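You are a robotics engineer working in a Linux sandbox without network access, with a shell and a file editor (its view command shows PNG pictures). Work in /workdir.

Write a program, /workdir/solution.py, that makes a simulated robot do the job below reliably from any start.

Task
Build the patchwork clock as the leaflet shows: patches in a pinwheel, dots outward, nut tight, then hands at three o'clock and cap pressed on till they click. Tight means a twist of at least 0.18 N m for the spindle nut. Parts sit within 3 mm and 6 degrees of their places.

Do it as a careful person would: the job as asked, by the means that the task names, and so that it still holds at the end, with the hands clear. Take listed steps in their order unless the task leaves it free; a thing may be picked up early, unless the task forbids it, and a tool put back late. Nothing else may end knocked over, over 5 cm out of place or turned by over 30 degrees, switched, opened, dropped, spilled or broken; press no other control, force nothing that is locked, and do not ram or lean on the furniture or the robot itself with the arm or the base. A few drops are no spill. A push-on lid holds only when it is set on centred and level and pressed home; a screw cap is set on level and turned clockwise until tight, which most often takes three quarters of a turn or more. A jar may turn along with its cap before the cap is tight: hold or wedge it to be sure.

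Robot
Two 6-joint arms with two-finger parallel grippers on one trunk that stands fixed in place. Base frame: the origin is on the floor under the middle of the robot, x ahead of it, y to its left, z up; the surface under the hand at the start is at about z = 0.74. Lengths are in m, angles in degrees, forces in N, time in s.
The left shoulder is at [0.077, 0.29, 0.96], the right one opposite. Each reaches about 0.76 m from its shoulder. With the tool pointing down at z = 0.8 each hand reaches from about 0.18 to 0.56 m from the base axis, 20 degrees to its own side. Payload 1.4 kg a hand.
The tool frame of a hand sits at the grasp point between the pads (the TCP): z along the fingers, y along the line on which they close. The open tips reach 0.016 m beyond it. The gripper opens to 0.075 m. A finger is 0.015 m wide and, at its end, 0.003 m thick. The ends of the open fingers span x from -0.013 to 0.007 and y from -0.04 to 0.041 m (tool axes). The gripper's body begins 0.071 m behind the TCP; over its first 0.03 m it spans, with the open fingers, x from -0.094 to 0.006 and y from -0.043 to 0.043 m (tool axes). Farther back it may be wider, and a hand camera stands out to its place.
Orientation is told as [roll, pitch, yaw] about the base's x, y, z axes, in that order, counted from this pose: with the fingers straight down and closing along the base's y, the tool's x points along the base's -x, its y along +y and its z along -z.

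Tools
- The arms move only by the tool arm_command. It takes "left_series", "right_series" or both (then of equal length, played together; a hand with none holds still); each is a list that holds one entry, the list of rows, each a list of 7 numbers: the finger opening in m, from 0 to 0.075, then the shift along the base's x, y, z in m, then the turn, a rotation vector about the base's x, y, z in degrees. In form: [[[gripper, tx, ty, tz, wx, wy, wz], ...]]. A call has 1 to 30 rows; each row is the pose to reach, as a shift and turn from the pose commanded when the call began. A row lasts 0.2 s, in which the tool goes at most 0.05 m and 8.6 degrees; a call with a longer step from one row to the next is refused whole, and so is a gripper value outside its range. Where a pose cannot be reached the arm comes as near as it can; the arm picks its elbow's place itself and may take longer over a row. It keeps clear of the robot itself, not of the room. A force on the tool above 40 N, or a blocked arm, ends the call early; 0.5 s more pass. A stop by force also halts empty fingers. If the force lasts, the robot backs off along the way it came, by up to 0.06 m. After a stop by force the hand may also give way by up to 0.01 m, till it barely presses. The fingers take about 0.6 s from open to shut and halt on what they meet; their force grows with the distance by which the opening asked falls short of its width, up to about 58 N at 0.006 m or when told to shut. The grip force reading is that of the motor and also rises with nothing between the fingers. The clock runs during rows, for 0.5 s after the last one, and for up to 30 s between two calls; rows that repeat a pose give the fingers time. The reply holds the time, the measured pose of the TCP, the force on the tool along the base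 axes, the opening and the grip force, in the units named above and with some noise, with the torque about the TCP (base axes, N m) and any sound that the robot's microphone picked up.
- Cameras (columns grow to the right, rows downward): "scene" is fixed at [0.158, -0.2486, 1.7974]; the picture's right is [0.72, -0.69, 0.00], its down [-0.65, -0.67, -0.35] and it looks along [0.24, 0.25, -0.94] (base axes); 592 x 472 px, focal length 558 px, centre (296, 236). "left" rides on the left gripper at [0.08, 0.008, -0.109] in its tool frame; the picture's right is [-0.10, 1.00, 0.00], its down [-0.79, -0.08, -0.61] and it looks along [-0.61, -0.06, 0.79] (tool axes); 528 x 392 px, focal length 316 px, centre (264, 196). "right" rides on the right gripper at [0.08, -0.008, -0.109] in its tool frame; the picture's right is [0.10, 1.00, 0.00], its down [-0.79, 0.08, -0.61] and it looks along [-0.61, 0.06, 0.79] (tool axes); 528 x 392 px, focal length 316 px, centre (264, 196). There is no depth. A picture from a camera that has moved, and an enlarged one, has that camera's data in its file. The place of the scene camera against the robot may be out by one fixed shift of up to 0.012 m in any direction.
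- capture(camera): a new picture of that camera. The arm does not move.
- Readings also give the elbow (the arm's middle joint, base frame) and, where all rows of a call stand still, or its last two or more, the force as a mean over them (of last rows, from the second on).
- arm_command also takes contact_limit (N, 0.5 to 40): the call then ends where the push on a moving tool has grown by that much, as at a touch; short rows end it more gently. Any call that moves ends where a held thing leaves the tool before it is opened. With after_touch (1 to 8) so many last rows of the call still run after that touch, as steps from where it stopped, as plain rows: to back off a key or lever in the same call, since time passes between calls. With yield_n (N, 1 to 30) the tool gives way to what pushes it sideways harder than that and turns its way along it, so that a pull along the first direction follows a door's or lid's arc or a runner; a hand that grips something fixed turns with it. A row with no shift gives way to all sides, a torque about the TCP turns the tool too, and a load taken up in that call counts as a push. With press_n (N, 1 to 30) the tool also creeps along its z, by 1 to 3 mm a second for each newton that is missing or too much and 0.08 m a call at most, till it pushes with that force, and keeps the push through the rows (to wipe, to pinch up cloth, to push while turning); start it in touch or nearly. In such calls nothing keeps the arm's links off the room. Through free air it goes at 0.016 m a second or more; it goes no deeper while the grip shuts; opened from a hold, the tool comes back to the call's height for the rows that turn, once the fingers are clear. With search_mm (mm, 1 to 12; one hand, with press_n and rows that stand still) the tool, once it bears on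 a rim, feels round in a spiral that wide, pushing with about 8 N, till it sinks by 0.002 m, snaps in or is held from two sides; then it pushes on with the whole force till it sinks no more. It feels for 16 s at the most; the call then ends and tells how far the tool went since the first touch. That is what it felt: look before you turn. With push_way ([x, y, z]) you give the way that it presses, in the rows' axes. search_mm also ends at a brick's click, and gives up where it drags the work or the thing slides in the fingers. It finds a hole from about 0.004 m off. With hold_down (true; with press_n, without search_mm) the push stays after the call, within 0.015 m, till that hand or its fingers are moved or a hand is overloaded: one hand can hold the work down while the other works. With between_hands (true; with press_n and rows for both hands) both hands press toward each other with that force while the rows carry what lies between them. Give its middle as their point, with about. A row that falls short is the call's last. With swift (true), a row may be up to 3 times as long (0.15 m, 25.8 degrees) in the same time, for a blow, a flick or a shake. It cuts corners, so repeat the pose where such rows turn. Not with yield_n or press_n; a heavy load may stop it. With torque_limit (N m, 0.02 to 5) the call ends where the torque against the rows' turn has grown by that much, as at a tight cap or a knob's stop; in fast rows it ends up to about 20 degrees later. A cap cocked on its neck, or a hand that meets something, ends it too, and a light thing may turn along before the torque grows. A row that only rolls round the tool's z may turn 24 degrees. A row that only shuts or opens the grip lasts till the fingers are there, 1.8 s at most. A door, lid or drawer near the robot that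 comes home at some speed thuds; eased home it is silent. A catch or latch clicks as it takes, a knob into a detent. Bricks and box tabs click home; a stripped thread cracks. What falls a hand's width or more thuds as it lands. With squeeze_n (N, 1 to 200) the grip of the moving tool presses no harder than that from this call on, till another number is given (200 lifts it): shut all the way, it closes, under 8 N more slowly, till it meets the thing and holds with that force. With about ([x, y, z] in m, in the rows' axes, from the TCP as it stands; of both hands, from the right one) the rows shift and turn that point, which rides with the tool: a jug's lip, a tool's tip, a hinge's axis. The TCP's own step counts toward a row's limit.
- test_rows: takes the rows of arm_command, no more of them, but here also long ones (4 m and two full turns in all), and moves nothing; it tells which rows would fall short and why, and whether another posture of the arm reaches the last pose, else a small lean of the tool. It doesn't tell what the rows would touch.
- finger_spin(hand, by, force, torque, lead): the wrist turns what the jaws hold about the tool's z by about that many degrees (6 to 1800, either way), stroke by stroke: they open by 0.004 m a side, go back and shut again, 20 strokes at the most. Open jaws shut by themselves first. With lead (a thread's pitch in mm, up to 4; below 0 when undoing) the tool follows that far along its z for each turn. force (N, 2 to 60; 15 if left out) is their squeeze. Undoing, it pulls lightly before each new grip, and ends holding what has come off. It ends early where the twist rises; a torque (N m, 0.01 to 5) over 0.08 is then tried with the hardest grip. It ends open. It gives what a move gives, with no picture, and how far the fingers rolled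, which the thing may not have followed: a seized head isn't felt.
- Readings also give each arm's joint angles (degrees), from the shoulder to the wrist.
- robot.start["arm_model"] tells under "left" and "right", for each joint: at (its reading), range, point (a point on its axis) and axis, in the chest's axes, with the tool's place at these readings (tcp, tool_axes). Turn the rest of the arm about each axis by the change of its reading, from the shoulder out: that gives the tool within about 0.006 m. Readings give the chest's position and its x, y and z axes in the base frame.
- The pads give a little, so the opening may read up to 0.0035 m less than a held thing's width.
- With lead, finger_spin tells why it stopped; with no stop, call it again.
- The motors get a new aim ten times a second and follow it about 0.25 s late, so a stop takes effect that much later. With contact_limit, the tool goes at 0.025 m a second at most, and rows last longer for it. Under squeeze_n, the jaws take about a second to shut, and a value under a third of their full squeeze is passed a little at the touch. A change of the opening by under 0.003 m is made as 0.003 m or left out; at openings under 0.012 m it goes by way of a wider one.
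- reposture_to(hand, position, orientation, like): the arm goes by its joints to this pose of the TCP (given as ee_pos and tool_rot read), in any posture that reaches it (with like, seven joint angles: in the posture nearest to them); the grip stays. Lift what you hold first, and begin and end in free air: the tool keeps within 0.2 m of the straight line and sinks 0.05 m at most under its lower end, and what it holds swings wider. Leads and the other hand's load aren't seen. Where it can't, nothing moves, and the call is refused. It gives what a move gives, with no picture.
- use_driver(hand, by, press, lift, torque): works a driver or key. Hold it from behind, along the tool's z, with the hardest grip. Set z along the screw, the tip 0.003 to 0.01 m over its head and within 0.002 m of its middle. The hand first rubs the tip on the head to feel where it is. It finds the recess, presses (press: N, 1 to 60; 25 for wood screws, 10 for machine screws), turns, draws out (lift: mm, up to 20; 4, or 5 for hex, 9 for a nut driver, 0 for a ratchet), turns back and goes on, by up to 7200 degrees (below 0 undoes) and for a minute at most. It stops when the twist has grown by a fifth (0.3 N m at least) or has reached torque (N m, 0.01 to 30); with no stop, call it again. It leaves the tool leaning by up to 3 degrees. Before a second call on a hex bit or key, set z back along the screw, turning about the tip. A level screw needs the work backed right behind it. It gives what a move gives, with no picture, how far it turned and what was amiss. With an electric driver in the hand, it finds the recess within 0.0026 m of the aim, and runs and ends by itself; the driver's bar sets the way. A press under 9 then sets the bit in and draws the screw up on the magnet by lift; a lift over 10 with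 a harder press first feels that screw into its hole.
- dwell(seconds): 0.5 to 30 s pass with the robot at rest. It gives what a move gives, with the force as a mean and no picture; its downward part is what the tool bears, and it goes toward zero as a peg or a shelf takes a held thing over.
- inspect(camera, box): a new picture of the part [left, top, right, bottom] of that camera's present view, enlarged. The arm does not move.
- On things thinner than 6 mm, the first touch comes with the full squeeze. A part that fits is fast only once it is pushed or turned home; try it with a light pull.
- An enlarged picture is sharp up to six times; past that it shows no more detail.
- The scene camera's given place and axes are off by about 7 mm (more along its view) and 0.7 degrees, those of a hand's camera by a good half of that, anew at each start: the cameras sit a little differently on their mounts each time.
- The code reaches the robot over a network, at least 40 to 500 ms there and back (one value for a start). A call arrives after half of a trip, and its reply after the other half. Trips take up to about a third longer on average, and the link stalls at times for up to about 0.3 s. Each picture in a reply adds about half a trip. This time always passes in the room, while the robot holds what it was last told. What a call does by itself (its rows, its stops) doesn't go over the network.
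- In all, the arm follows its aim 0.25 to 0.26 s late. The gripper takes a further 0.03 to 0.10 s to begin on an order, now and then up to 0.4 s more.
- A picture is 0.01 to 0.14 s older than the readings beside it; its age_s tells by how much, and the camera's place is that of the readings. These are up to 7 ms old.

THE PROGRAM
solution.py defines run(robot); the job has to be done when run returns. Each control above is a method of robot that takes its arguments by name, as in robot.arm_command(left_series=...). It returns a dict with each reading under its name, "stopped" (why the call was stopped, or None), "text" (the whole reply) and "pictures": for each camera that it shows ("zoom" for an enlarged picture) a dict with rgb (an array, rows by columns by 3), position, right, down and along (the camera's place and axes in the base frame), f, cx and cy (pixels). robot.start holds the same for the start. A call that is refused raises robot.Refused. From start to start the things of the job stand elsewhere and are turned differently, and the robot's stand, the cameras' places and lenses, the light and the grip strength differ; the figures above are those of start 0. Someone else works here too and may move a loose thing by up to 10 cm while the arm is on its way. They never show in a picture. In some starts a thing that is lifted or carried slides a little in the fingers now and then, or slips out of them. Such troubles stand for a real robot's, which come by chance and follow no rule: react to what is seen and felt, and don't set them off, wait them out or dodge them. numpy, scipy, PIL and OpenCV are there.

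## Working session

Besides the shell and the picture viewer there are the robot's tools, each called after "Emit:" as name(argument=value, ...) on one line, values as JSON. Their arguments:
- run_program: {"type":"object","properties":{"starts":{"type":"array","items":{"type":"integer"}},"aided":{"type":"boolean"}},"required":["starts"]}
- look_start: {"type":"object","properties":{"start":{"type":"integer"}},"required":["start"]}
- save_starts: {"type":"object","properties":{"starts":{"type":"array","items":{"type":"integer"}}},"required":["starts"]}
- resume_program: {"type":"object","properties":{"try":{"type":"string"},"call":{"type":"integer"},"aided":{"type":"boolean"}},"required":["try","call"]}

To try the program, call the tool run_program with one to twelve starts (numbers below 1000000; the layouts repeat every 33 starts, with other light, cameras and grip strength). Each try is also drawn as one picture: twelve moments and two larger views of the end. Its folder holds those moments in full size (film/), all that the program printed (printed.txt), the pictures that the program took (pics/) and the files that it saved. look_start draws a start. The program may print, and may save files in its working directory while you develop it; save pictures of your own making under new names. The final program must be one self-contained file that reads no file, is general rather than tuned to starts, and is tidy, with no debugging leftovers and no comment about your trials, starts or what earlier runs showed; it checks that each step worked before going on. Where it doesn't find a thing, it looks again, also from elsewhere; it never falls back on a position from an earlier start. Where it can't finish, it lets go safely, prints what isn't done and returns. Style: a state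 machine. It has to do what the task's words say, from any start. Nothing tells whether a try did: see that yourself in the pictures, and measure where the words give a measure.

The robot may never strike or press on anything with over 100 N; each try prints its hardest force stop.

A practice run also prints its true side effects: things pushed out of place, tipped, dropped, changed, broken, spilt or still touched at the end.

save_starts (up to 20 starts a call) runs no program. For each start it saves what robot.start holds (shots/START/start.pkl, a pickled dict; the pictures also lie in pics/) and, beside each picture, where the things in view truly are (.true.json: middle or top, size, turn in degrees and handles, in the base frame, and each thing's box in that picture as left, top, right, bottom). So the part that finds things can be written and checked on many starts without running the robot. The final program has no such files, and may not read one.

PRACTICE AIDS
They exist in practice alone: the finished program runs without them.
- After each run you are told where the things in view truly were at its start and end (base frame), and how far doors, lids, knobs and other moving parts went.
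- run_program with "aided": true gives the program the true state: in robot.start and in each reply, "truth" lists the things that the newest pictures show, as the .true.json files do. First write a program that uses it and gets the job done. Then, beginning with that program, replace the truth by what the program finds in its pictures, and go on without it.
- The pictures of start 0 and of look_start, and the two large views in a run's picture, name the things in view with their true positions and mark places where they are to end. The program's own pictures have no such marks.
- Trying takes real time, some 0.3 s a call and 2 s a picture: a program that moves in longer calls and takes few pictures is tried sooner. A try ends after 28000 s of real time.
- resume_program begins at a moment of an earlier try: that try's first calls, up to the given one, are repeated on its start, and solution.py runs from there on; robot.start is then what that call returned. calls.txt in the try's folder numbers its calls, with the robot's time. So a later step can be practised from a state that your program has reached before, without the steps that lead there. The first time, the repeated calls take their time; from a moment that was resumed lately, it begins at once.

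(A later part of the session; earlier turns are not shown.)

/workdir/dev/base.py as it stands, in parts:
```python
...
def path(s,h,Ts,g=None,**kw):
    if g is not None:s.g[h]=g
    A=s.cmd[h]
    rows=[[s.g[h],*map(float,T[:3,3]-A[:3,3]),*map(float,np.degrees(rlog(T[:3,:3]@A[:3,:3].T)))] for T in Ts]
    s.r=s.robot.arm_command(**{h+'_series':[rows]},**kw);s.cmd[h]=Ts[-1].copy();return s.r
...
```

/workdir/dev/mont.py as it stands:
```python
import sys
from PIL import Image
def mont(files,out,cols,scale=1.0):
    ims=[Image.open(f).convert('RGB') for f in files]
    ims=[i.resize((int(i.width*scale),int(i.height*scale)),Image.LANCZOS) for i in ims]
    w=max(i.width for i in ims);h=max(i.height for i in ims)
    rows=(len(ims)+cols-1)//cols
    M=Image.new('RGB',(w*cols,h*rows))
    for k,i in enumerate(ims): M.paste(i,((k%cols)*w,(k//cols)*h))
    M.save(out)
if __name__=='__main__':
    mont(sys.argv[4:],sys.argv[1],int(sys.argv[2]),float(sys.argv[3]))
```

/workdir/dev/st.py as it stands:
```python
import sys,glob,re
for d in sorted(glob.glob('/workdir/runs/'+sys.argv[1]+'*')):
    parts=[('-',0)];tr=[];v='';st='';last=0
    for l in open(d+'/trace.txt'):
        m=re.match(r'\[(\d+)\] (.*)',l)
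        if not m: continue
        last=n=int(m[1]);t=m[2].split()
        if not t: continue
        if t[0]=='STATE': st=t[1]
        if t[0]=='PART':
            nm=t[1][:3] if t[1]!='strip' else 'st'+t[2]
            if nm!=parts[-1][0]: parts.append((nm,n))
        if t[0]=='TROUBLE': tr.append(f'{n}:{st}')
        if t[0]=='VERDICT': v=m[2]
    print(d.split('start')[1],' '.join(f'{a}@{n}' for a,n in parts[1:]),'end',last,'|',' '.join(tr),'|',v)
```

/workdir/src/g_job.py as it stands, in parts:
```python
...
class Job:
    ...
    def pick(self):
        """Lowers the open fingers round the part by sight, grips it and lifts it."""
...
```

Emit:
run_program(starts=[156,157,158,159,160,161], aided=true)

```text
start 156: the program ran to its end; ended at 2999 s after 2387 calls; force stops 0; side effects: none; picture: runs/051_start156/film.png
truly, at the start (base frame, m): clock board middle [0.544, 0.046, 0.782], turned -89.0 degrees; clock patch middle [0.452, 0.197, 0.758], turned -128.0 degrees; clock patch middle [0.478, 0.439, 0.752], turned 162.0 degrees; clock patch middle [0.625, 0.311, 0.756], turned 164.0 degrees; clock patch middle [0.536, 0.337, 0.758], turned -16.0 degrees; hour strip middle [0.593, -0.086, 0.753], turned 157.0 degrees; hour strip middle [0.6, -0.152, 0.753], turned -90.0 degrees; hour strip middle [0.6, -0.208, 0.753], turned -90.0 degrees; hour strip middle [0.559, -0.283, 0.753], turned 167.0 degrees; centre square middle [0.481, -0.09, 0.755], turned 73.0 degrees; spindle nut middle [0.518, -0.144, 0.75], turned 174.0 degrees; hour hand middle [0.435, -0.114, 0.757], turned -90.0 degrees; minute hand middle [0.467, -0.21, 0.75], turned 2.0 degrees; spindle cap middle [0.51, -0.25, 0.752], turned 180.0 degrees; clock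 parts board middle [0.53, -0.18, 0.746], turned -90.0 degrees; patch board middle [0.515, 0.265, 0.743], turned -90.0 degrees
truly, at the end (base frame, m): clock board middle [0.541, 0.043, 0.782], turned -90.0 degrees; clock patch middle [0.57, 0.084, 0.776], turned -90.0 degrees; clock patch middle [0.57, 0.003, 0.776], turned -180.0 degrees; clock patch middle [0.489, 0.002, 0.776], turned 91.0 degrees; clock patch middle [0.489, 0.083, 0.776], turned 0.0 degrees; hour strip middle [0.529, 0.003, 0.771], turned -180.0 degrees; hour strip middle [0.529, 0.083, 0.771], turned 0.0 degrees; hour strip middle [0.57, 0.043, 0.771], turned -90.0 degrees; hour strip middle [0.489, 0.043, 0.771], turned 90.0 degrees; centre square middle [0.529, 0.043, 0.779], turned 90.0 degrees; spindle nut middle [0.529, 0.043, 0.792], turned -39.0 degrees; hour hand middle [0.53, 0.024, 0.803], turned -90.0 degrees; minute hand middle [0.559, 0.043, 0.813], turned -90.0 degrees; spindle cap middle [0.529, 0.043, 0.825], turned 168.0 degrees; patch board middle [0.515, 0.265, 0.743], turned -90.0 degrees; clock parts board middle [0.529, -0.178, 0.746], turned -90.0 degrees
While in state 'bring': practice drop
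While in state 'bring': practice drop
While in state 'bring': practice drop
While in state 'bring': practice drop
While in state 'set_down': the blue patch is not in the fingers
While in state 'bring': practice drop
While in state 'pick': the right arm does not get to where it should
While in state 'bring': practice drop
While in state 'bring': practice drop
The clock is built.

start 157: the program ran to its end; ended at 2387 s after 1521 calls; force stops 0; side effects: none; picture: runs/051_start157/film.png
truly, at the start (base frame, m): clock board middle [0.506, 0.098, 0.782], turned -83.0 degrees; clock patch middle [0.453, 0.271, 0.758], turned -22.0 degrees; clock patch middle [0.416, 0.373, 0.758], turned -149.0 degrees; clock patch middle [0.602, 0.255, 0.758], turned 95.0 degrees; clock patch middle [0.539, 0.392, 0.758], turned 61.0 degrees; hour strip middle [0.494, -0.054, 0.753], turned 12.0 degrees; hour strip middle [0.6, -0.102, 0.753], turned -90.0 degrees; hour strip middle [0.639, -0.151, 0.753], turned 92.0 degrees; hour strip middle [0.6, -0.214, 0.753], turned -90.0 degrees; centre square middle [0.537, -0.076, 0.755], turned 107.0 degrees; spindle nut middle [0.523, -0.122, 0.75], turned -144.0 degrees; hour hand middle [0.435, -0.064, 0.757], turned -90.0 degrees; minute hand middle [0.318, -0.164, 0.744], turned 172.0 degrees; spindle cap middle [0.51, -0.2, 0.752], turned 180.0 degrees; patch board middle [0.515, 0.315, 0.743], turned -90.0 degrees; clock parts board middle [0.53, -0.13, 0.746], turned -90.0 degrees
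truly, at the end (base frame, m): clock board middle [0.505, 0.099, 0.782], turned -84.0 degrees; clock patch middle [0.529, 0.143, 0.776], turned -84.0 degrees; clock patch middle [0.538, 0.062, 0.776], turned -174.0 degrees; clock patch middle [0.457, 0.053, 0.776], turned 96.0 degrees; clock patch middle [0.448, 0.134, 0.776], turned 6.0 degrees; hour strip middle [0.488, 0.138, 0.771], turned 6.0 degrees; hour strip middle [0.497, 0.058, 0.771], turned -173.0 degrees; hour strip middle [0.533, 0.102, 0.771], turned -84.0 degrees; hour strip middle [0.453, 0.094, 0.771], turned 96.0 degrees; centre square middle [0.493, 0.097, 0.779], turned -175.0 degrees; spindle nut middle [0.493, 0.098, 0.792], turned 88.0 degrees; hour hand middle [0.495, 0.08, 0.803], turned -84.0 degrees; minute hand middle [0.523, 0.101, 0.813], turned -84.0 degrees; spindle cap middle [0.493, 0.098, 0.825], turned 155.0 degrees; patch board middle [0.515, 0.315, 0.743], turned -90.0 degrees; clock parts board middle [0.53, -0.13, 0.746], turned -90.0 degrees
While in state 'bring': practice drop
While in state 'pick': a straight move is out of reach
While in state 'bring': practice drop
While in state 'bring': practice drop
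While in state 'bring': practice drop
The clock is built.

start 158: the program ran to its end; ended at 2186 s after 2523 calls; force stops 0; side effects: none; picture: runs/051_start158/film.png
truly, at the start (base frame, m): clock board middle [0.462, -0.004, 0.782], turned -91.0 degrees; clock patch middle [0.37, 0.185, 0.758], turned -82.0 degrees; clock patch middle [0.384, 0.301, 0.758], turned -5.0 degrees; clock patch middle [0.574, 0.136, 0.756], turned -174.0 degrees; clock patch middle [0.522, 0.275, 0.758], turned -11.0 degrees; hour strip middle [0.55, -0.146, 0.753], turned -90.0 degrees; hour strip middle [0.576, -0.207, 0.753], turned 129.0 degrees; hour strip middle [0.437, -0.17, 0.753], turned 89.0 degrees; hour strip middle [0.555, -0.29, 0.753], turned -98.0 degrees; centre square middle [0.493, -0.127, 0.755], turned -21.0 degrees; spindle nut middle [0.497, -0.248, 0.75], turned 86.0 degrees; hour hand middle [0.384, -0.206, 0.758], turned -176.0 degrees; minute hand middle [0.296, -0.265, 0.744], turned 18.0 degrees; spindle cap middle [0.487, -0.285, 0.752], turned -123.0 degrees; clock parts board middle [0.48, -0.23, 0.746], turned -90.0 degrees; patch board middle [0.465, 0.215, 0.743], turned -90.0 degrees
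truly, at the end (base frame, m): clock board middle [0.463, -0.003, 0.782], turned -90.0 degrees; clock patch middle [0.37, 0.185, 0.758], turned -82.0 degrees; clock patch middle [0.384, 0.301, 0.758], turned -5.0 degrees; clock patch middle [0.574, 0.136, 0.756], turned -174.0 degrees; clock patch middle [0.522, 0.275, 0.758], turned -11.0 degrees; hour strip middle [0.285, -0.074, 0.747], turned -178.0 degrees; hour strip middle [0.451, 0.038, 0.771], turned 1.0 degrees; hour strip middle [0.468, -0.024, 0.777], turned -89.0 degrees; hour strip middle [0.555, -0.29, 0.753], turned -98.0 degrees; centre square middle [0.452, -0.002, 0.779], turned 91.0 degrees; spindle nut middle [0.497, -0.248, 0.75], turned 86.0 degrees; hour hand middle [0.384, -0.206, 0.758], turned -176.0 degrees; minute hand middle [0.296, -0.265, 0.744], turned 18.0 degrees; spindle cap middle [0.487, -0.285, 0.752], turned -123.0 degrees; clock parts board middle [0.48, -0.23, 0.746], turned -90.0 degrees; patch board middle [0.465, 0.215, 0.743], turned -90.0 degrees
While in state 'bring': practice drop
While in state 'pick': the right arm does not get to where it should
While in state 'bring': practice drop
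While in state 'bring': practice drop
While in state 'align': the strip 3 does not come into line with its seat
While in state 'align': the strip 3 does not come into line with its seat
While in state 'align': the strip 3 does not come into line with its seat
While in state 'align': the strip 3 does not come into line with its seat
While in state 'align': the strip 3 does not come into line with its seat
While in state 'align': the strip 3 does not come into line with its seat
While in state 'align': the strip 3 does not come into line with its seat
While in state 'align': the strip 3 does not come into line with its seat
While in state 'align': the strip 3 does not come into line with its seat
While in state 'align': the strip 3 does not come into line with its seat
While in state 'align': the strip 3 does not come into line with its seat
While in state 'align': the strip 3 does not come into line with its seat
While in state 'align': the strip 3 does not come into line with its seat
While in state 'align': the strip 3 does not come into line with its seat
While in state 'align': the strip 3 does not come into line with its seat
While in state 'align': the strip 3 does not come into line with its seat
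Not done: strip 3, strip 4, red patch, teal patch, yellow patch, blue patch, nut, hour hand, minute hand, cap.

start 159: the program ran to its end; ended at 2022 s after 1474 calls; force stops 0; side effects: none; picture: runs/051_start159/film.png
truly, at the start (base frame, m): clock board middle [0.508, 0.042, 0.782], turned -88.0 degrees; clock patch middle [0.479, 0.264, 0.758], turned 68.0 degrees; clock patch middle [0.415, 0.373, 0.756], turned -82.0 degrees; clock patch middle [0.6, 0.182, 0.758], turned 109.0 degrees; clock patch middle [0.602, 0.324, 0.758], turned -115.0 degrees; hour strip middle [0.569, -0.211, 0.753], turned 112.0 degrees; hour strip middle [0.596, -0.095, 0.753], turned 133.0 degrees; hour strip middle [0.634, -0.207, 0.753], turned 20.0 degrees; hour strip middle [0.632, -0.264, 0.753], turned -89.0 degrees; centre square middle [0.477, -0.133, 0.755], turned 163.0 degrees; spindle nut middle [0.517, -0.132, 0.75], turned 173.0 degrees; hour hand middle [0.435, -0.114, 0.757], turned -90.0 degrees; minute hand middle [0.403, -0.253, 0.746], turned 173.0 degrees; spindle cap middle [0.499, -0.241, 0.752], turned 64.0 degrees; patch board middle [0.515, 0.265, 0.743], turned -90.0 degrees; clock parts board middle [0.53, -0.18, 0.746], turned -90.0 degrees
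truly, at the end (base frame, m): clock board middle [0.507, 0.042, 0.782], turned -88.0 degrees; clock patch middle [0.534, 0.084, 0.776], turned -87.0 degrees; clock patch middle [0.651, 0.298, 0.755], turned 69.0 degrees; clock patch middle [0.596, 0.188, 0.758], turned 109.0 degrees; clock patch middle [0.601, 0.327, 0.758], turned -111.0 degrees; hour strip middle [0.359, -0.133, 0.751], turned 88.0 degrees; hour strip middle [0.535, 0.043, 0.771], turned -88.0 degrees; hour strip middle [0.493, 0.082, 0.771], turned 2.0 degrees; hour strip middle [0.496, 0.001, 0.771], turned -177.0 degrees; centre square middle [0.495, 0.042, 0.779], turned -88.0 degrees; spindle nut middle [0.517, -0.132, 0.75], turned 173.0 degrees; hour hand middle [0.435, -0.138, 0.757], turned -91.0 degrees; minute hand middle [0.403, -0.253, 0.746], turned 173.0 degrees; spindle cap middle [0.499, -0.241, 0.752], turned 64.0 degrees; patch board middle [0.515, 0.265, 0.743], turned -90.0 degrees; clock parts board middle [0.53, -0.18, 0.746], turned -90.0 degrees
While in state 'bring': practice drop
While in state 'bring': practice drop
While in state 'pick': the strip 2 is not in the fingers
While in state 'bring': practice drop
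While in state 'bring': practice drop
The teal patch is nowhere to be seen.
Not done: teal patch, yellow patch, blue patch, nut, hour hand, minute hand, cap.

start 160: the program ran to its end; ended at 2329 s after 1687 calls; force stops 0; side effects: none; picture: runs/051_start160/film.png
truly, at the start (base frame, m): clock board middle [0.507, 0.1, 0.782], turned -90.0 degrees; clock patch middle [0.472, 0.298, 0.758], turned -169.0 degrees; clock patch middle [0.48, 0.441, 0.755], turned -120.0 degrees; clock patch middle [0.631, 0.244, 0.755], turned -118.0 degrees; clock patch middle [0.603, 0.353, 0.758], turned -111.0 degrees; hour strip middle [0.561, -0.023, 0.753], turned 140.0 degrees; hour strip middle [0.6, -0.102, 0.753], turned -90.0 degrees; hour strip middle [0.6, -0.158, 0.753], turned -90.0 degrees; hour strip middle [0.6, -0.214, 0.753], turned -90.0 degrees; centre square middle [0.46, -0.027, 0.755], turned -155.0 degrees; spindle nut middle [0.513, -0.157, 0.75], turned -94.0 degrees; hour hand middle [0.412, -0.094, 0.75], turned -81.0 degrees; minute hand middle [0.299, -0.209, 0.744], turned -175.0 degrees; spindle cap middle [0.521, -0.234, 0.752], turned -170.0 degrees; patch board middle [0.515, 0.322, 0.743], turned -90.0 degrees
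truly, at the end (base frame, m): clock board middle [0.507, 0.1, 0.782], turned -90.0 degrees; clock patch middle [0.536, 0.14, 0.776], turned -90.0 degrees; clock patch middle [0.535, 0.059, 0.776], turned 180.0 degrees; clock patch middle [0.454, 0.059, 0.776], turned 90.0 degrees; clock patch middle [0.455, 0.141, 0.776], turned 0.0 degrees; hour strip middle [0.495, 0.059, 0.771], turned 180.0 degrees; hour strip middle [0.454, 0.1, 0.771], turned 90.0 degrees; hour strip middle [0.495, 0.14, 0.771], turned 0.0 degrees; hour strip middle [0.535, 0.1, 0.771], turned -90.0 degrees; centre square middle [0.495, 0.1, 0.779], turned -91.0 degrees; spindle nut middle [0.495, 0.1, 0.792], turned -160.0 degrees; hour hand middle [0.495, 0.081, 0.803], turned -90.0 degrees; minute hand middle [0.525, 0.1, 0.813], turned -90.0 degrees; spindle cap middle [0.495, 0.1, 0.825], turned -119.0 degrees; patch board middle [0.515, 0.322, 0.743], turned -90.0 degrees; clock parts board middle [0.53, -0.13, 0.746], turned -90.0 degrees
While in state 'bring': practice drop
While in state 'pick': the strip 3 is not in the fingers
While in state 'bring': practice drop
While in state 'bring': practice drop
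While in state 'bring': the left arm was stopped: stopped in row 7 (left hand): the held thing left the tool; the commanded pose is now the measured one
While in state 'bring': practice drop
While in state 'bring': the clock has moved, or the minute hand has slid in the fingers
The clock is built.

start 161: the program ran to its end; ended at 2523 s after 1640 calls; force stops 0; side effects: none; picture: runs/051_start161/film.png
truly, at the start (base frame, m): clock board middle [0.391, 0.044, 0.782], turned 82.0 degrees; clock patch middle [0.382, 0.22, 0.758], turned -84.0 degrees; clock patch middle [0.407, 0.347, 0.758], turned 123.0 degrees; clock patch middle [0.581, 0.18, 0.755], turned 158.0 degrees; clock patch middle [0.532, 0.348, 0.758], turned 137.0 degrees; hour strip middle [0.569, -0.071, 0.753], turned 64.0 degrees; hour strip middle [0.52, -0.146, 0.753], turned 90.0 degrees; hour strip middle [0.55, -0.208, 0.753], turned -90.0 degrees; hour strip middle [0.55, -0.264, 0.753], turned -90.0 degrees; centre square middle [0.413, -0.158, 0.755], turned 8.0 degrees; spindle nut middle [0.46, -0.18, 0.75], turned 180.0 degrees; hour hand middle [0.373, -0.11, 0.757], turned 22.0 degrees; minute hand middle [0.297, -0.208, 0.744], turned -158.0 degrees; spindle cap middle [0.475, -0.26, 0.752], turned -47.0 degrees; patch board middle [0.465, 0.265, 0.743], turned -90.0 degrees; clock parts board middle [0.48, -0.18, 0.746], turned -90.0 degrees
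truly, at the end (base frame, m): clock board middle [0.391, 0.045, 0.782], turned 82.0 degrees; clock patch middle [0.357, 0.009, 0.776], turned 82.0 degrees; clock patch middle [0.368, 0.089, 0.776], turned -8.0 degrees; clock patch middle [0.449, 0.078, 0.776], turned -98.0 degrees; clock patch middle [0.437, -0.002, 0.776], turned 172.0 degrees; hour strip middle [0.408, 0.084, 0.771], turned -8.0 degrees; hour strip middle [0.397, 0.003, 0.771], turned 172.0 degrees; hour strip middle [0.442, 0.039, 0.777], turned -98.0 degrees; hour strip middle [0.362, 0.049, 0.771], turned 82.0 degrees; centre square middle [0.403, 0.044, 0.779], turned 82.0 degrees; spindle nut middle [0.403, 0.044, 0.792], turned -96.0 degrees; hour hand middle [0.405, 0.062, 0.803], turned 82.0 degrees; minute hand middle [0.373, 0.048, 0.813], turned 82.0 degrees; spindle cap middle [0.403, 0.044, 0.825], turned 151.0 degrees; patch board middle [0.465, 0.265, 0.743], turned -90.0 degrees; clock parts board middle [0.479, -0.18, 0.746], turned -90.0 degrees
While in state 'bring': practice drop
While in state 'bring': practice drop
While in state 'pick': the strip 2 is not in the fingers
While in state 'bring': practice drop
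While in state 'bring': practice drop
While in state 'set_down': the teal patch is not in the fingers
While in state 'bring': practice drop
While in state 'bring': practice drop
The clock is built.
```

```bash
cd /workdir; python3 dev/st.py 051
```

```text
156 cen@161 st1@257 st2@392 st3@445 st4@628 red@893 tea@986 yel@1041 blu@1158 cen@1387 nut@1453 hou@1861 min@1945 cap@2180 end 2387 | 286:bring 532:bring 912:bring 1195:bring 1198:set_down 1476:bring 1986:pick 2043:bring 2201:bring | VERDICT OK
157 cen@144 st1@255 st2@348 st3@503 st4@578 red@689 tea@785 yel@864 blu@924 nut@1041 hou@1302 min@1371 cap@1421 end 1521 | 393:bring 604:pick 706:bring 802:bring 958:bring | VERDICT OK
158 cen@166 st1@233 st2@484 st3@611 end 2523 | 264:bring 395:pick 503:bring 639:bring 776:align 898:align 1002:align 1105:align 1238:align 1339:align 1440:align 1579:align 1687:align 1790:align 1926:align 2034:align 2141:align 2278:align 2392:align 2512:align | VERDICT BAD seen 13 ['patch 191.9/8/0', 'patch 361.3/175/0', 'patch 243.6/96/17', 'patch 263.0/-11/0', 'strip 146.2/92/0', 'strip 26.6/91/0', 'strip 268.1/82/0', 'nut 252.9/0/0', 'hand 201.5/-86/0', 'hand 328.2/108/0', 'cap 293.5/0/0']
159 cen@208 st1@519 st2@605 st3@797 st4@931 red@1009 tea@1082 end 1474 | 246:bring 666:bring 730:pick 832:bring 1101:bring | VERDICT BAD seen 13 ['patch 317.4/-113/6', 'patch 235.4/17/0', 'patch 287.9/-113/0', 'strip 193.1/-94/90', 'nut 180.1/0/0', 'hand 178.3/-3/0', 'hand 326.9/-99/23', 'cap 291.9/0/0']
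160 cen@173 st1@252 st2@329 st3@386 st4@576 red@654 tea@706 yel@796 blu@950 nut@1100 hou@1408 min@1514 cap@1599 end 1687 | 430:bring 520:pick 725:bring 838:bring 1002:bring 1143:bring 1532:bring | VERDICT OK
161 cen@146 st1@223 st2@388 st3@547 st4@662 red@740 tea@800 yel@921 blu@1016 nut@1127 hou@1408 min@1478 cap@1532 end 1640 | 240:bring 409:bring 435:pick 565:bring 831:bring 833:set_down 1160:bring 1549:bring | VERDICT BAD seen 13 ['strip 6.2/0/0']
```

```bash
cd /workdir; dev/tr 051_start161 0 2000 "RESULT strip|DROPPED|TROUBLE the" 150; echo; dev/tr 051_start159 0 2000 "RESULT strip|DROPPED|TROUBLE the|PART" 150
```

```text
[240] DROPPED strip 1 [460.29 -50.47 864.19]
[388] RESULT strip 1 True 0.96 0.90 [0.15 -0.3 0.51 0.09 -0.22 -0.4]
[409] DROPPED strip 2 [499.35 -71.96 837.73]
[435] TROUBLE the strip 2 is not in the fingers
[547] RESULT strip 2 True 0.94 0.90 [0.26 0.36 0.61 0. -0.3 0.16]
[565] DROPPED strip 3 [422.86 0.99 885.31]
[662] RESULT strip 3 True 0.75 0.80 [0.58 1.56 0.03 0.14 0.82 0.53]
[740] RESULT strip 4 True 0.92 0.99 [-0.15 -0.13 0.23 0.12 0.37 -0.44]
[831] DROPPED teal patch [376.08 335.82 857.33]
[833] TROUBLE the teal patch is not in the fingers
[1120] RESULT strip 1 True 0.94 0.62 [-0.57 -0.36 -1.41 -1.41 0.16 0.05]
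[1121] RESULT strip 2 True 0.87 0.50 [0.02 0.46 -0.31 0.64 -0.44 -0.23]
[1122] RESULT strip 3 True 0.44 0.53 [0.24 -1.51 -0.5 1.12 0.3 -0.05]
[1123] RESULT strip 4 True 0.59 0.64 [-0.02 -0.2 0.58 -0.64 -0.77 -0.13]
[1160] DROPPED nut [401.75 -118.8 851.93]
[1549] DROPPED cap [416.4 -90.17 855.45]
[1622] RESULT strip 1 True 0.88 0.30 [-0.35 -1.06 -1.14 0.3 0.19 -0.44]
[1623] RESULT strip 2 True 0.93 0.55 [-0.08 -0.18 -0.68 -0.79 -0.29 0.32]
[1624] RESULT strip 3 False 0.40 0.38 [1.2 -5.77 4.73 -7.07 -10.62 4.2]
[1625] RESULT strip 4 True 0.90 0.60 [0.09 0.3 0.53 0.59 -0.25 0.37]
[1637] RESULT strip 3 True 0.62 0.53 [0.92 -0.35 1.32 -0.66 0.84 -0.54]

[208] PART centre square 1
[246] DROPPED centre square [481.41 -21.61 876.97]
[247] PART centre square 2
[420] PART centre square 3
[453] PART centre square 4
[519] PART strip 1 1
[540] PART strip 1 2
[605] RESULT strip 1 True 0.94 0.90 [-0.2 0.23 0.38 -0.18 -0.23 0.23]
[605] PART strip 2 1
[642] PART strip 2 2
[666] DROPPED strip 2 [372.81 132.22 900.52]
[667] PART strip 2 3
[694] PART strip 2 4
[730] TROUBLE the strip 2 is not in the fingers
[732] PART strip 2 5
[797] RESULT strip 2 True 0.84 0.90 [-0.31 -0. 0.02 -0.43 0.71 -0.26]
[797] PART strip 3 1
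[832] DROPPED strip 3 [458.01 -40.12 885.14]
[833] PART strip 3 2
[848] PART strip 3 3
[931] RESULT strip 3 True 0.93 0.90 [-0.4 -0.08 0.39 0.17 0.48 0.08]
[931] PART strip 4 1
[953] PART strip 4 2
[1009] RESULT strip 4 True 0.96 0.78 [-0.72 0.33 0.85 0.09 0.13 -0.01]
[1009] PART red patch 1
[1082] PART teal patch 1
[1101] DROPPED teal patch [575.37 236.95 887.68]
[1102] PART teal patch 2
```

```bash
cd /workdir; dev/tr 051_start161 565 665 "identify|STATE|plan [lr]|insert|lower" 150 | grep -v "choose\|verify"; cat > dev/pick.py <<'E'
import sys,glob
from mont import mont
# pick.py RUN:prefix ...
F=[]
for a in sys.argv[1:]:
    if ':' in a: run,a=a.split(':')
    f=sorted(glob.glob(f'/workdir/runs/{run}/dbg/{a}*'))
    if f: F.append(f[0])
    else: print('none',a)
mont(F,'/workdir/dev/m1.png',3,1.0)
E
cd dev; python3 pick.py 051_start161:0662_st 1122_st 1637_st 051_start159:0605_st 0797_st 0931_st 1009_st 1008_cl 1081_cl
```

```text
[565] STATE recover t 829.10
[566] STATE find t 830.60
[579] identify strip 3 False 0.51 0.51 0.22 0.00 [517.57 -562.56 758.51] 2.31
[579] identify strip 3 True 0.55 0.55 0.19 -0.05 [524.93 -556.37 761.46] 15.46
[592] identify strip 3 True 0.44 0.44 1.00 0.39 [426.2 9.76 799.83] 80.81
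[593] identify strip 3 False 0.53 0.53 0.95 0.43 [432.72 23.61 780.61] 68.66
[593] identify strip 3 True 0.64 0.64 0.92 0.59 [431.88 24.15 776.21] 31.62
[596] identify strip 3 True 0.81 0.81 0.75 0.66 [434.58 23.95 780.47] 151.87
[599] identify strip 3 False 0.57 0.57 0.99 0.57 [429.99 26.67 778.92] 29.67
[599] identify strip 3 True 0.72 0.72 0.99 0.57 [431.15 22.89 785.81] 150.57
[602] identify strip 3 False 0.92 0.92 0.55 0.00 [400.33 11.69 770.05] 1.51
[602] identify strip 3 True 0.77 0.77 1.00 0.62 [431.54 22.49 784.39] 150.48
[605] identify strip 3 True 0.51 0.51 0.94 0.46 [429.49 27.13 777.15] 28.87
[608] identify strip 3 True 0.81 0.81 0.91 0.66 [433.46 24.22 783.67] 148.35
[608] STATE plan t 897.30
[608] plan right 1.85 open 32.60 [-1.81 0. 18.54] q [28.99 46.26 88.54 29.5 15.12 -65.74] pitch 18.00
[608] STATE approach t 897.30
[612] STATE pick t 904.10
[623] STATE carry t 921.40
[623] STATE bring t 921.40
[628] STATE align t 927.30
[647] STATE insert t 949.20
[651] insert [-2.4 -1.9 -1.49 -1.11 -0.08 -0.53] gap -4.51 depth 0.00 sight [-0.75 -0.04 -0.66]
[651] STATE align t 953.00
[651] STATE lower t 953.00
[651] lower [-2.4 -1.9 -1.49 -1.11 -0.08 -0.53]
[656] lower [-3.12 -1.87 -1.57 -1.04 -1.33 -0.58]
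[656] STATE release t 958.70
[662] STATE plan t 967.20
[662] plan right 3.49 open 38.60 [-1.03 0. 18.31] q [3.24 62.14 57.45 51.33 0.25 -4.48] pitch 12.00
[662] STATE approach t 967.20
[665] STATE pick t 973.90
none 0662_st
none 1122_st
none 1637_st
none 0605_st
none 0797_st
none 0931_st
none 1009_st
none 1008_cl
none 1081_clTraceback (most recent call last):
  File "/workdir/dev/pick.py", line 10, in <module>
    mont(F,'/workdir/dev/m1.png',3,1.0)
    ~~~~^^^^^^^^^^^^^^^^^^^^^^^^^^^^^^^
  File "/workdir/dev/mont.py", line 6, in mont
    w=max(i.width for i in ims);h=max(i.height for i in ims)
ValueError: max() iterable argument is empty
```

View /workdir/dev/m1.png

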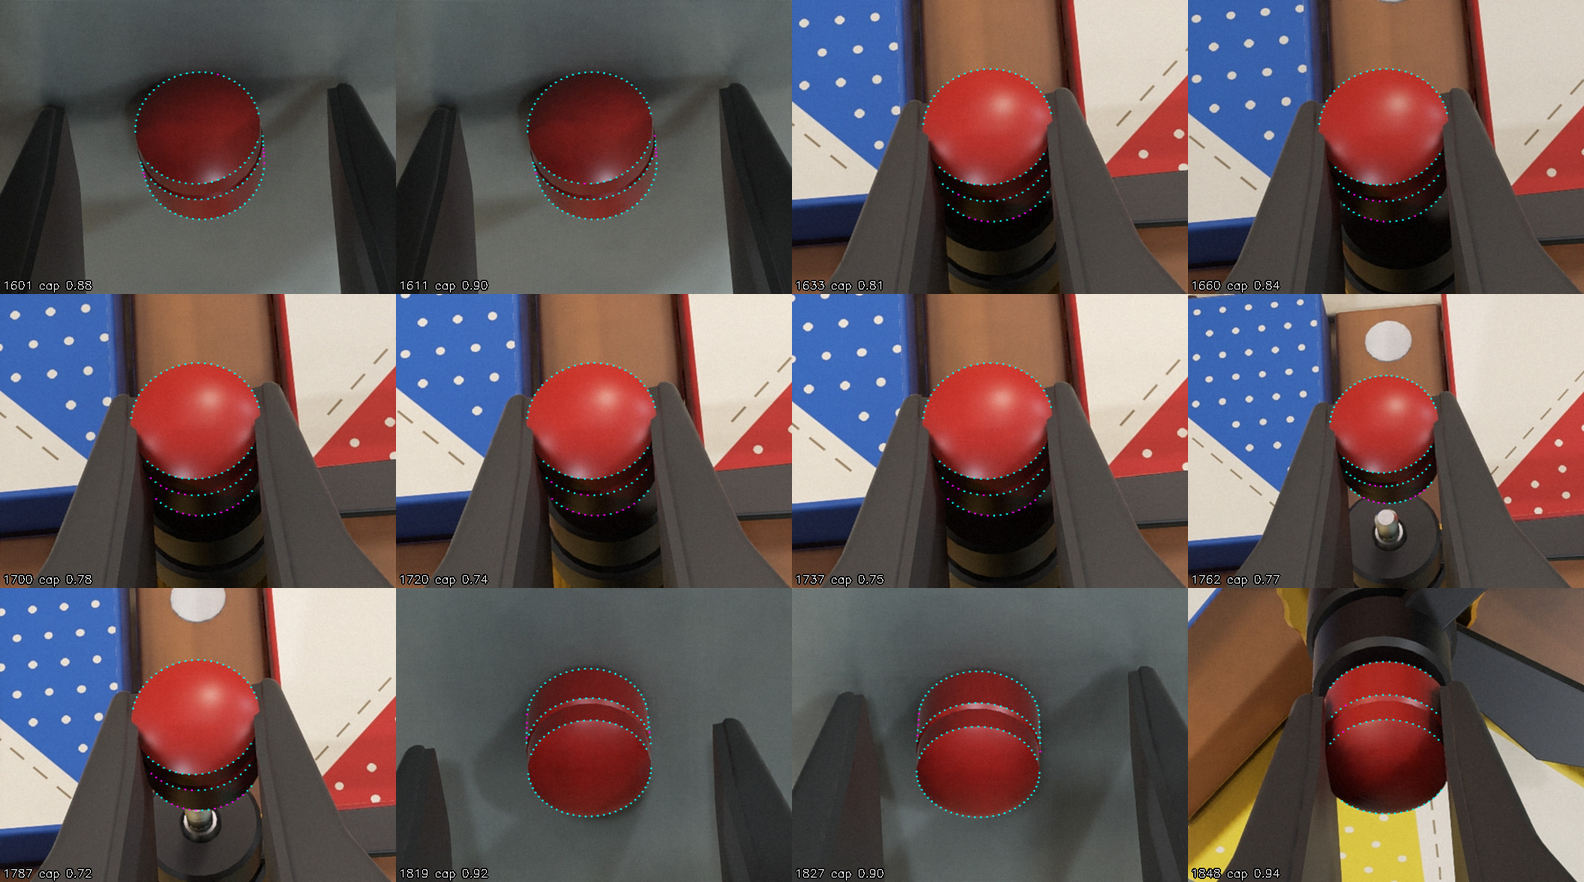

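```bash
cd /workdir; ls runs/051_start161/dbg | grep -E "^0*(66[0-2]|1122|1637)_"; ls runs/051_start161/dbg | wc -l; sed -n 12,25p src/trace_dev.py; cat > dev/pick.py <<'E'
import sys,glob,os
from mont import mont
# pick.py RUN:call,pattern call,pattern ...
F=[]
if os.path.exists('/workdir/dev/m1.png'): os.remove('/workdir/dev/m1.png')
for a in sys.argv[1:]:
    if ':' in a: run,a=a.split(':')
    n,pat=a.split(',')
    f=[f for f in sorted(glob.glob(f'/workdir/runs/{run}/dbg/*')) if pat in os.path.basename(f)]
    F.append(min(f,key=lambda f:abs(int(os.path.basename(f).split('_')[0])-int(n))))
mont(F,'/workdir/dev/m1.png',3,1.0)
E
cd dev; python3 pick.py 051_start161:662,strip 1122,strip 1637,strip 051_start159:605,strip 797,strip 931,strip 1009,strip 1008,clock 1081,clock
```

```text
0661_48_clock.jpg
0662_49_strip-3.jpg
1122_44_strip-3.jpg
1637_51_strip-3.jpg
751
    for l in reply['text'].split('\n'):
        if l and not l.startswith(('left_','right_','time_s','chest','left joints allow','right joints allow')): note('   TEXT',l[:400])
def show(tag,*fits,view=None):
    if not TR.get('pics'): return
    v=view or fits[0].view;im=v.rgb.copy()
    for k,f in enumerate(fits):
        e=f.edges
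        for u,q,d in zip(e.pixels,e.quality,e.offset):
            im[int(round(u[1])),int(round(u[0]))]=c=(0,255,255) if q>.15 and abs(d)<1.5*f.noise else (255,0,255)
            if v.f>400: cv2.circle(im,tuple(int(x) for x in np.rint(u*8)),5,c,-1,cv2.LINE_AA,3)
    t=f"{TR['calls']} {tag} "+' '.join(f'{f.score:.2f}' for f in fits)
    cv2.putText(im,t,(3,385),0,.5,(0,0,0),3);cv2.putText(im,t,(3,385),0,.5,(255,255,255))
    os.makedirs('dbg',exist_ok=True);TR['n']+=1
    cv2.imwrite(f"dbg/{TR['calls']:04d}_{TR['n']%100:02d}_{tag.replace(' ','-')}.jpg",im[...,::-1],[cv2.IMWRITE_JPEG_QUALITY,90,cv2.IMWRITE_JPEG_SAMPLING_FACTOR,cv2.IMWRITE_JPEG_SAMPLING_FACTOR_444])
```

View /workdir/dev/m1.png

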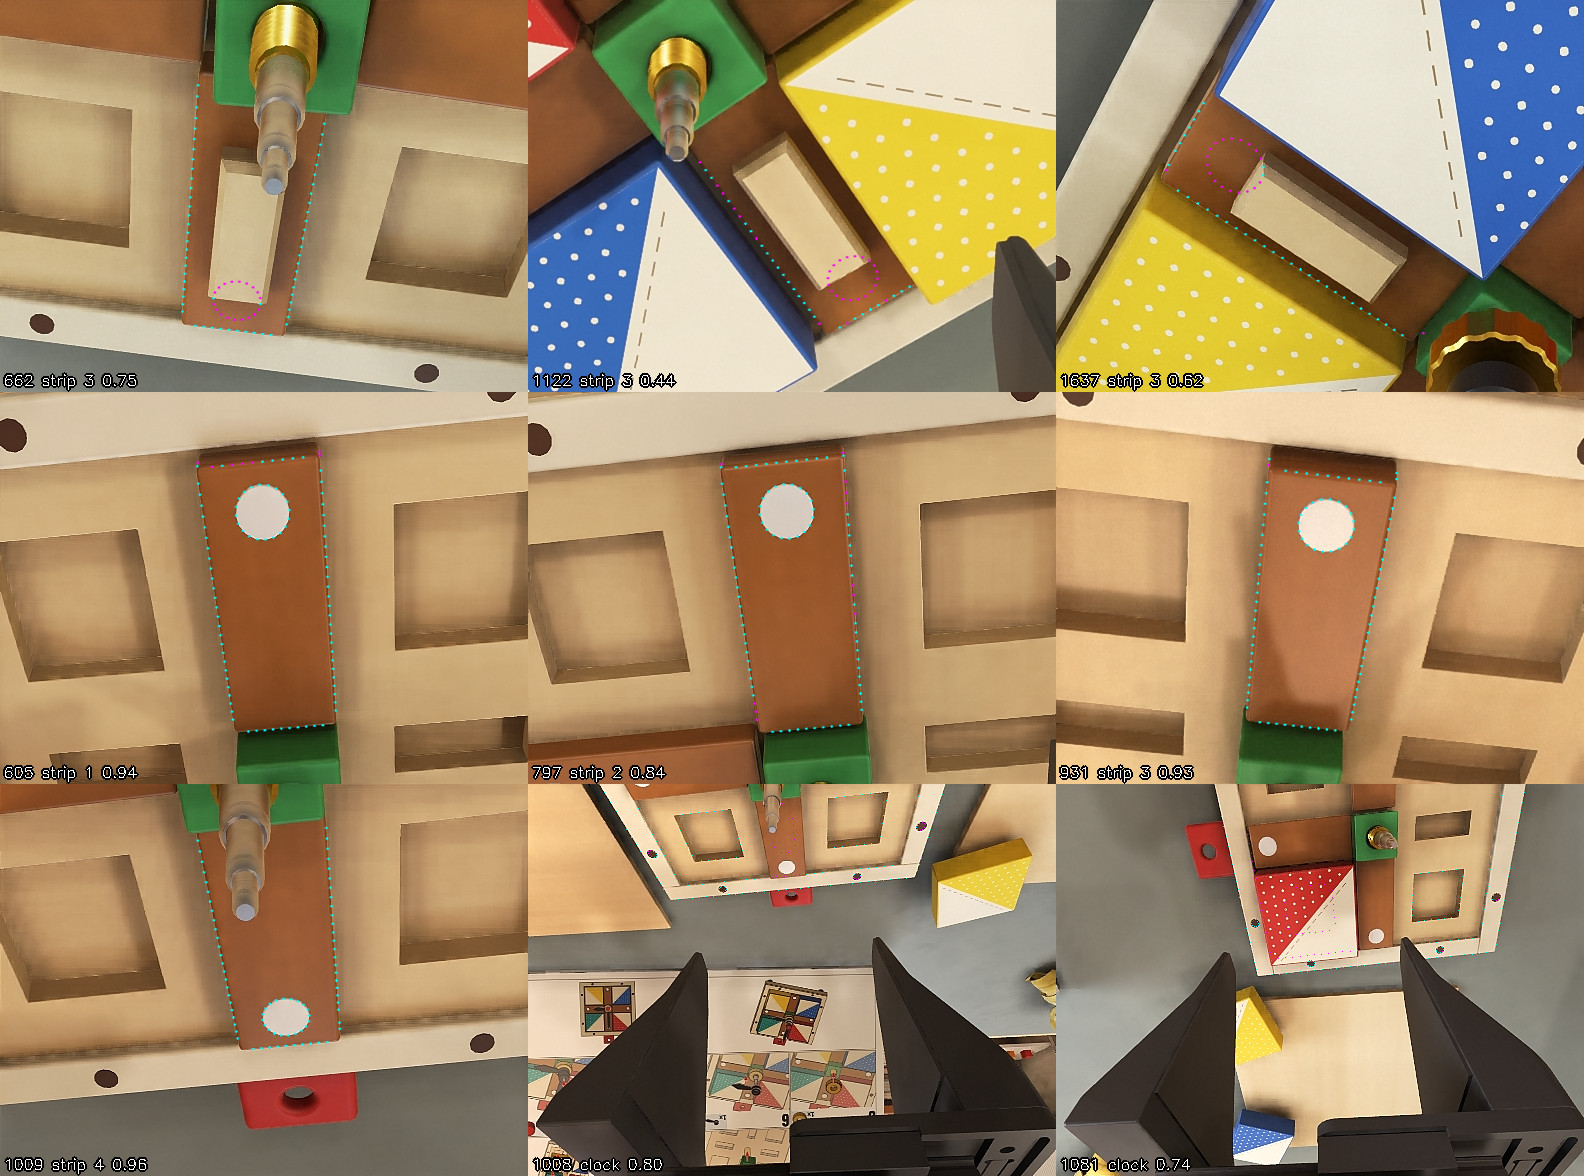

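```bash
cd /workdir; dev/tr 051_start159 1100 1500 "identify teal" 150 | head -20; echo; dev/tr 051_start159 666 800 "identify|plan [lr]|lost|TROUBLE" 120 | head -40;  echo; dev/tr 051_start158 639 700 "identify|plan [lr]|lost|DROPP" 130 | head -30; cd dev; python3 pick.py 051_start159:1105,scan 1108,scan 1106,teal 1115,teal 1130,teal 1160,teal 051_start158:645,scan 655,scan 700,clock
```

```text
[1168] identify teal patch True 0.77 0.77 0.57 -0.05 [655.26 290.4 757.54] 174.09
[1172] identify teal patch True 0.70 0.70 0.67 -0.05 [657.91 292.06 758.64] 174.31
[1191] identify teal patch False 0.47 0.47 0.69 0.00 [674.78 294.49 723.16] 6.35
[1191] identify teal patch True 0.91 0.91 0.60 -0.05 [658.2 287.83 760.67] 173.86
[1192] identify teal patch False 0.38 0.38 0.65 0.00 [627.34 281.41 770.39] 18.53
[1192] identify teal patch True 0.52 0.52 0.64 -0.05 [656.4 288.48 742.74] 6.10
[1213] identify teal patch False 0.46 0.46 0.65 0.00 [668.23 295.94 727.42] 7.31
[1213] identify teal patch True 0.92 0.92 0.60 -0.05 [658.07 288.97 761.72] 173.90
[1244] identify teal patch False 0.58 0.58 0.58 0.00 [653.31 283.91 739.21] 6.49
[1244] identify teal patch True 0.85 0.85 0.52 -0.05 [656.29 285.06 755.71] 173.61
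[1310] identify teal patch False 0.45 0.45 0.33 0.00 [660.95 279.74 748.07] 4.70
[1310] identify teal patch True 0.81 0.81 0.27 -0.05 [653.67 289.1 760.49] 173.77
[1329] identify teal patch True 0.94 0.94 0.29 -0.05 [666.81 295.4 746.15] 175.75
[1334] identify teal patch False 0.48 0.48 0.83 0.00 [669.31 298.6 727.1] 4.78
[1334] identify teal patch True 0.94 0.94 0.70 -0.05 [656.66 292. 761.42] 173.61
[1351] identify teal patch False 0.90 0.90 0.16 0.00 [654.89 287.45 743.96] 6.67
[1351] identify teal patch True 0.90 0.90 0.16 -0.05 [654.82 287.41 744.02] 6.69
[1370] identify teal patch False 0.34 0.34 0.80 0.34 [664.61 286.88 743.69] 0.86
[1370] identify teal patch True 0.87 0.87 0.66 -0.05 [658.44 289.66 762.6] 173.69

[666] TROUBLE practice drop
[671] identify strip 2 False 0.73 0.73 1.00 0.73 [245.53 88.42 741.36] 1.09
[671] identify strip 2 True 0.90 0.90 1.00 0.85 [245.71 88.43 749.68] 178.42
[672] identify minute hand False 0.61 0.00 0.47 0.00 [394.19 56.49 777.72] 157.78
[673] identify minute hand False 0.46 0.22 0.91 0.00 [369.49 -1.58 807.24] 9.56
[673] plan left 14.30 open 72.00 [0. 5.52 -10.33] q [-26.44 37.88 120.8 34.59 -21.7 62.73] pitch 155.00
[701] identify strip 2 False 0.91 0.91 1.00 0.91 [288.74 -55.76 749.79] 42.61
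[701] identify strip 2 True 0.88 0.88 1.00 0.73 [291.21 -50.82 755.64] 137.43
[702] identify minute hand False 0.38 0.20 1.00 0.38 [399.58 64.02 772.67] 42.81
[703] identify minute hand False 0.43 0.22 0.83 0.32 [388.38 -210.93 771.51] 140.18
[704] identify minute hand False 0.45 0.15 1.00 0.00 [372.59 -156.42 793.64] 34.02
[705] identify minute hand False 0.53 0.36 0.65 0.00 [438.85 -99.09 748.8] 45.62
[705] plan left 7.76 open 38.60 [1.08 3.38 21.99] q [-39.75 41.02 114.81 -0.97 -35.09 26.76] pitch 12.00
[730] TROUBLE the strip 2 is not in the fingers
[738] identify strip 2 False 0.91 0.91 1.00 0.91 [284.58 -64.02 748.54] 1.17
[738] identify strip 2 True 0.91 0.91 1.00 0.86 [284.63 -64. 748.42] 0.69
[739] identify minute hand False 0.36 0.15 0.92 0.35 [409.21 75.15 762.45] 92.05
[740] plan left 7.73 open 38.60 [-0.5 -0. 17.3] q [-55.15 54.94 74. 51.94 1.44 31.27] pitch 0.00
[797] plan right 1.58 open 38.60 [1.81 0. 18.54] q [10.56 55.58 70.44 33.1 2.3 11.97] pitch 18.00

[639] DROPPED strip 3 [420.19 -78.26 875.17]
[644] identify strip 3 False 0.48 0.48 0.74 0.00 [435.26 -115.18 809.79] 56.51
[644] identify strip 3 True 0.55 0.55 0.95 0.40 [449.38 -109.77 796.03] 145.07
[645] identify strip 3 True 0.88 0.88 0.20 -0.05 [462.52 -89.53 756.69] 134.89
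[646] identify strip 3 False 0.74 0.74 1.00 0.74 [406.73 -23.06 774.08] 4.52
[646] identify strip 3 True 0.74 0.74 1.00 0.69 [406.7 -23.1 774.11] 4.58
[648] identify strip 3 False 0.73 0.73 1.00 0.73 [406.53 -22.89 773.92] 2.56
[648] identify strip 3 True 0.70 0.70 1.00 0.65 [406.72 -23.17 774.16] 4.65
[650] identify strip 3 False 0.81 0.81 0.41 0.00 [463.91 -100.9 756.92] 55.66
[650] identify strip 3 True 0.73 0.73 0.64 -0.05 [464.59 -96.17 772.48] 153.56
[650] plan right 0.98 open 38.60 [0.43 0.11 20.39] q [37.57 55.05 65.17 56.42 -1.33 -38.87] pitch 6.00
[655] plan right 6.78 open 38.60 [0.26 0. 17.89] q [37.91 51.3 73.17 47.92 -1.85 -43.07] pitch 6.00
```

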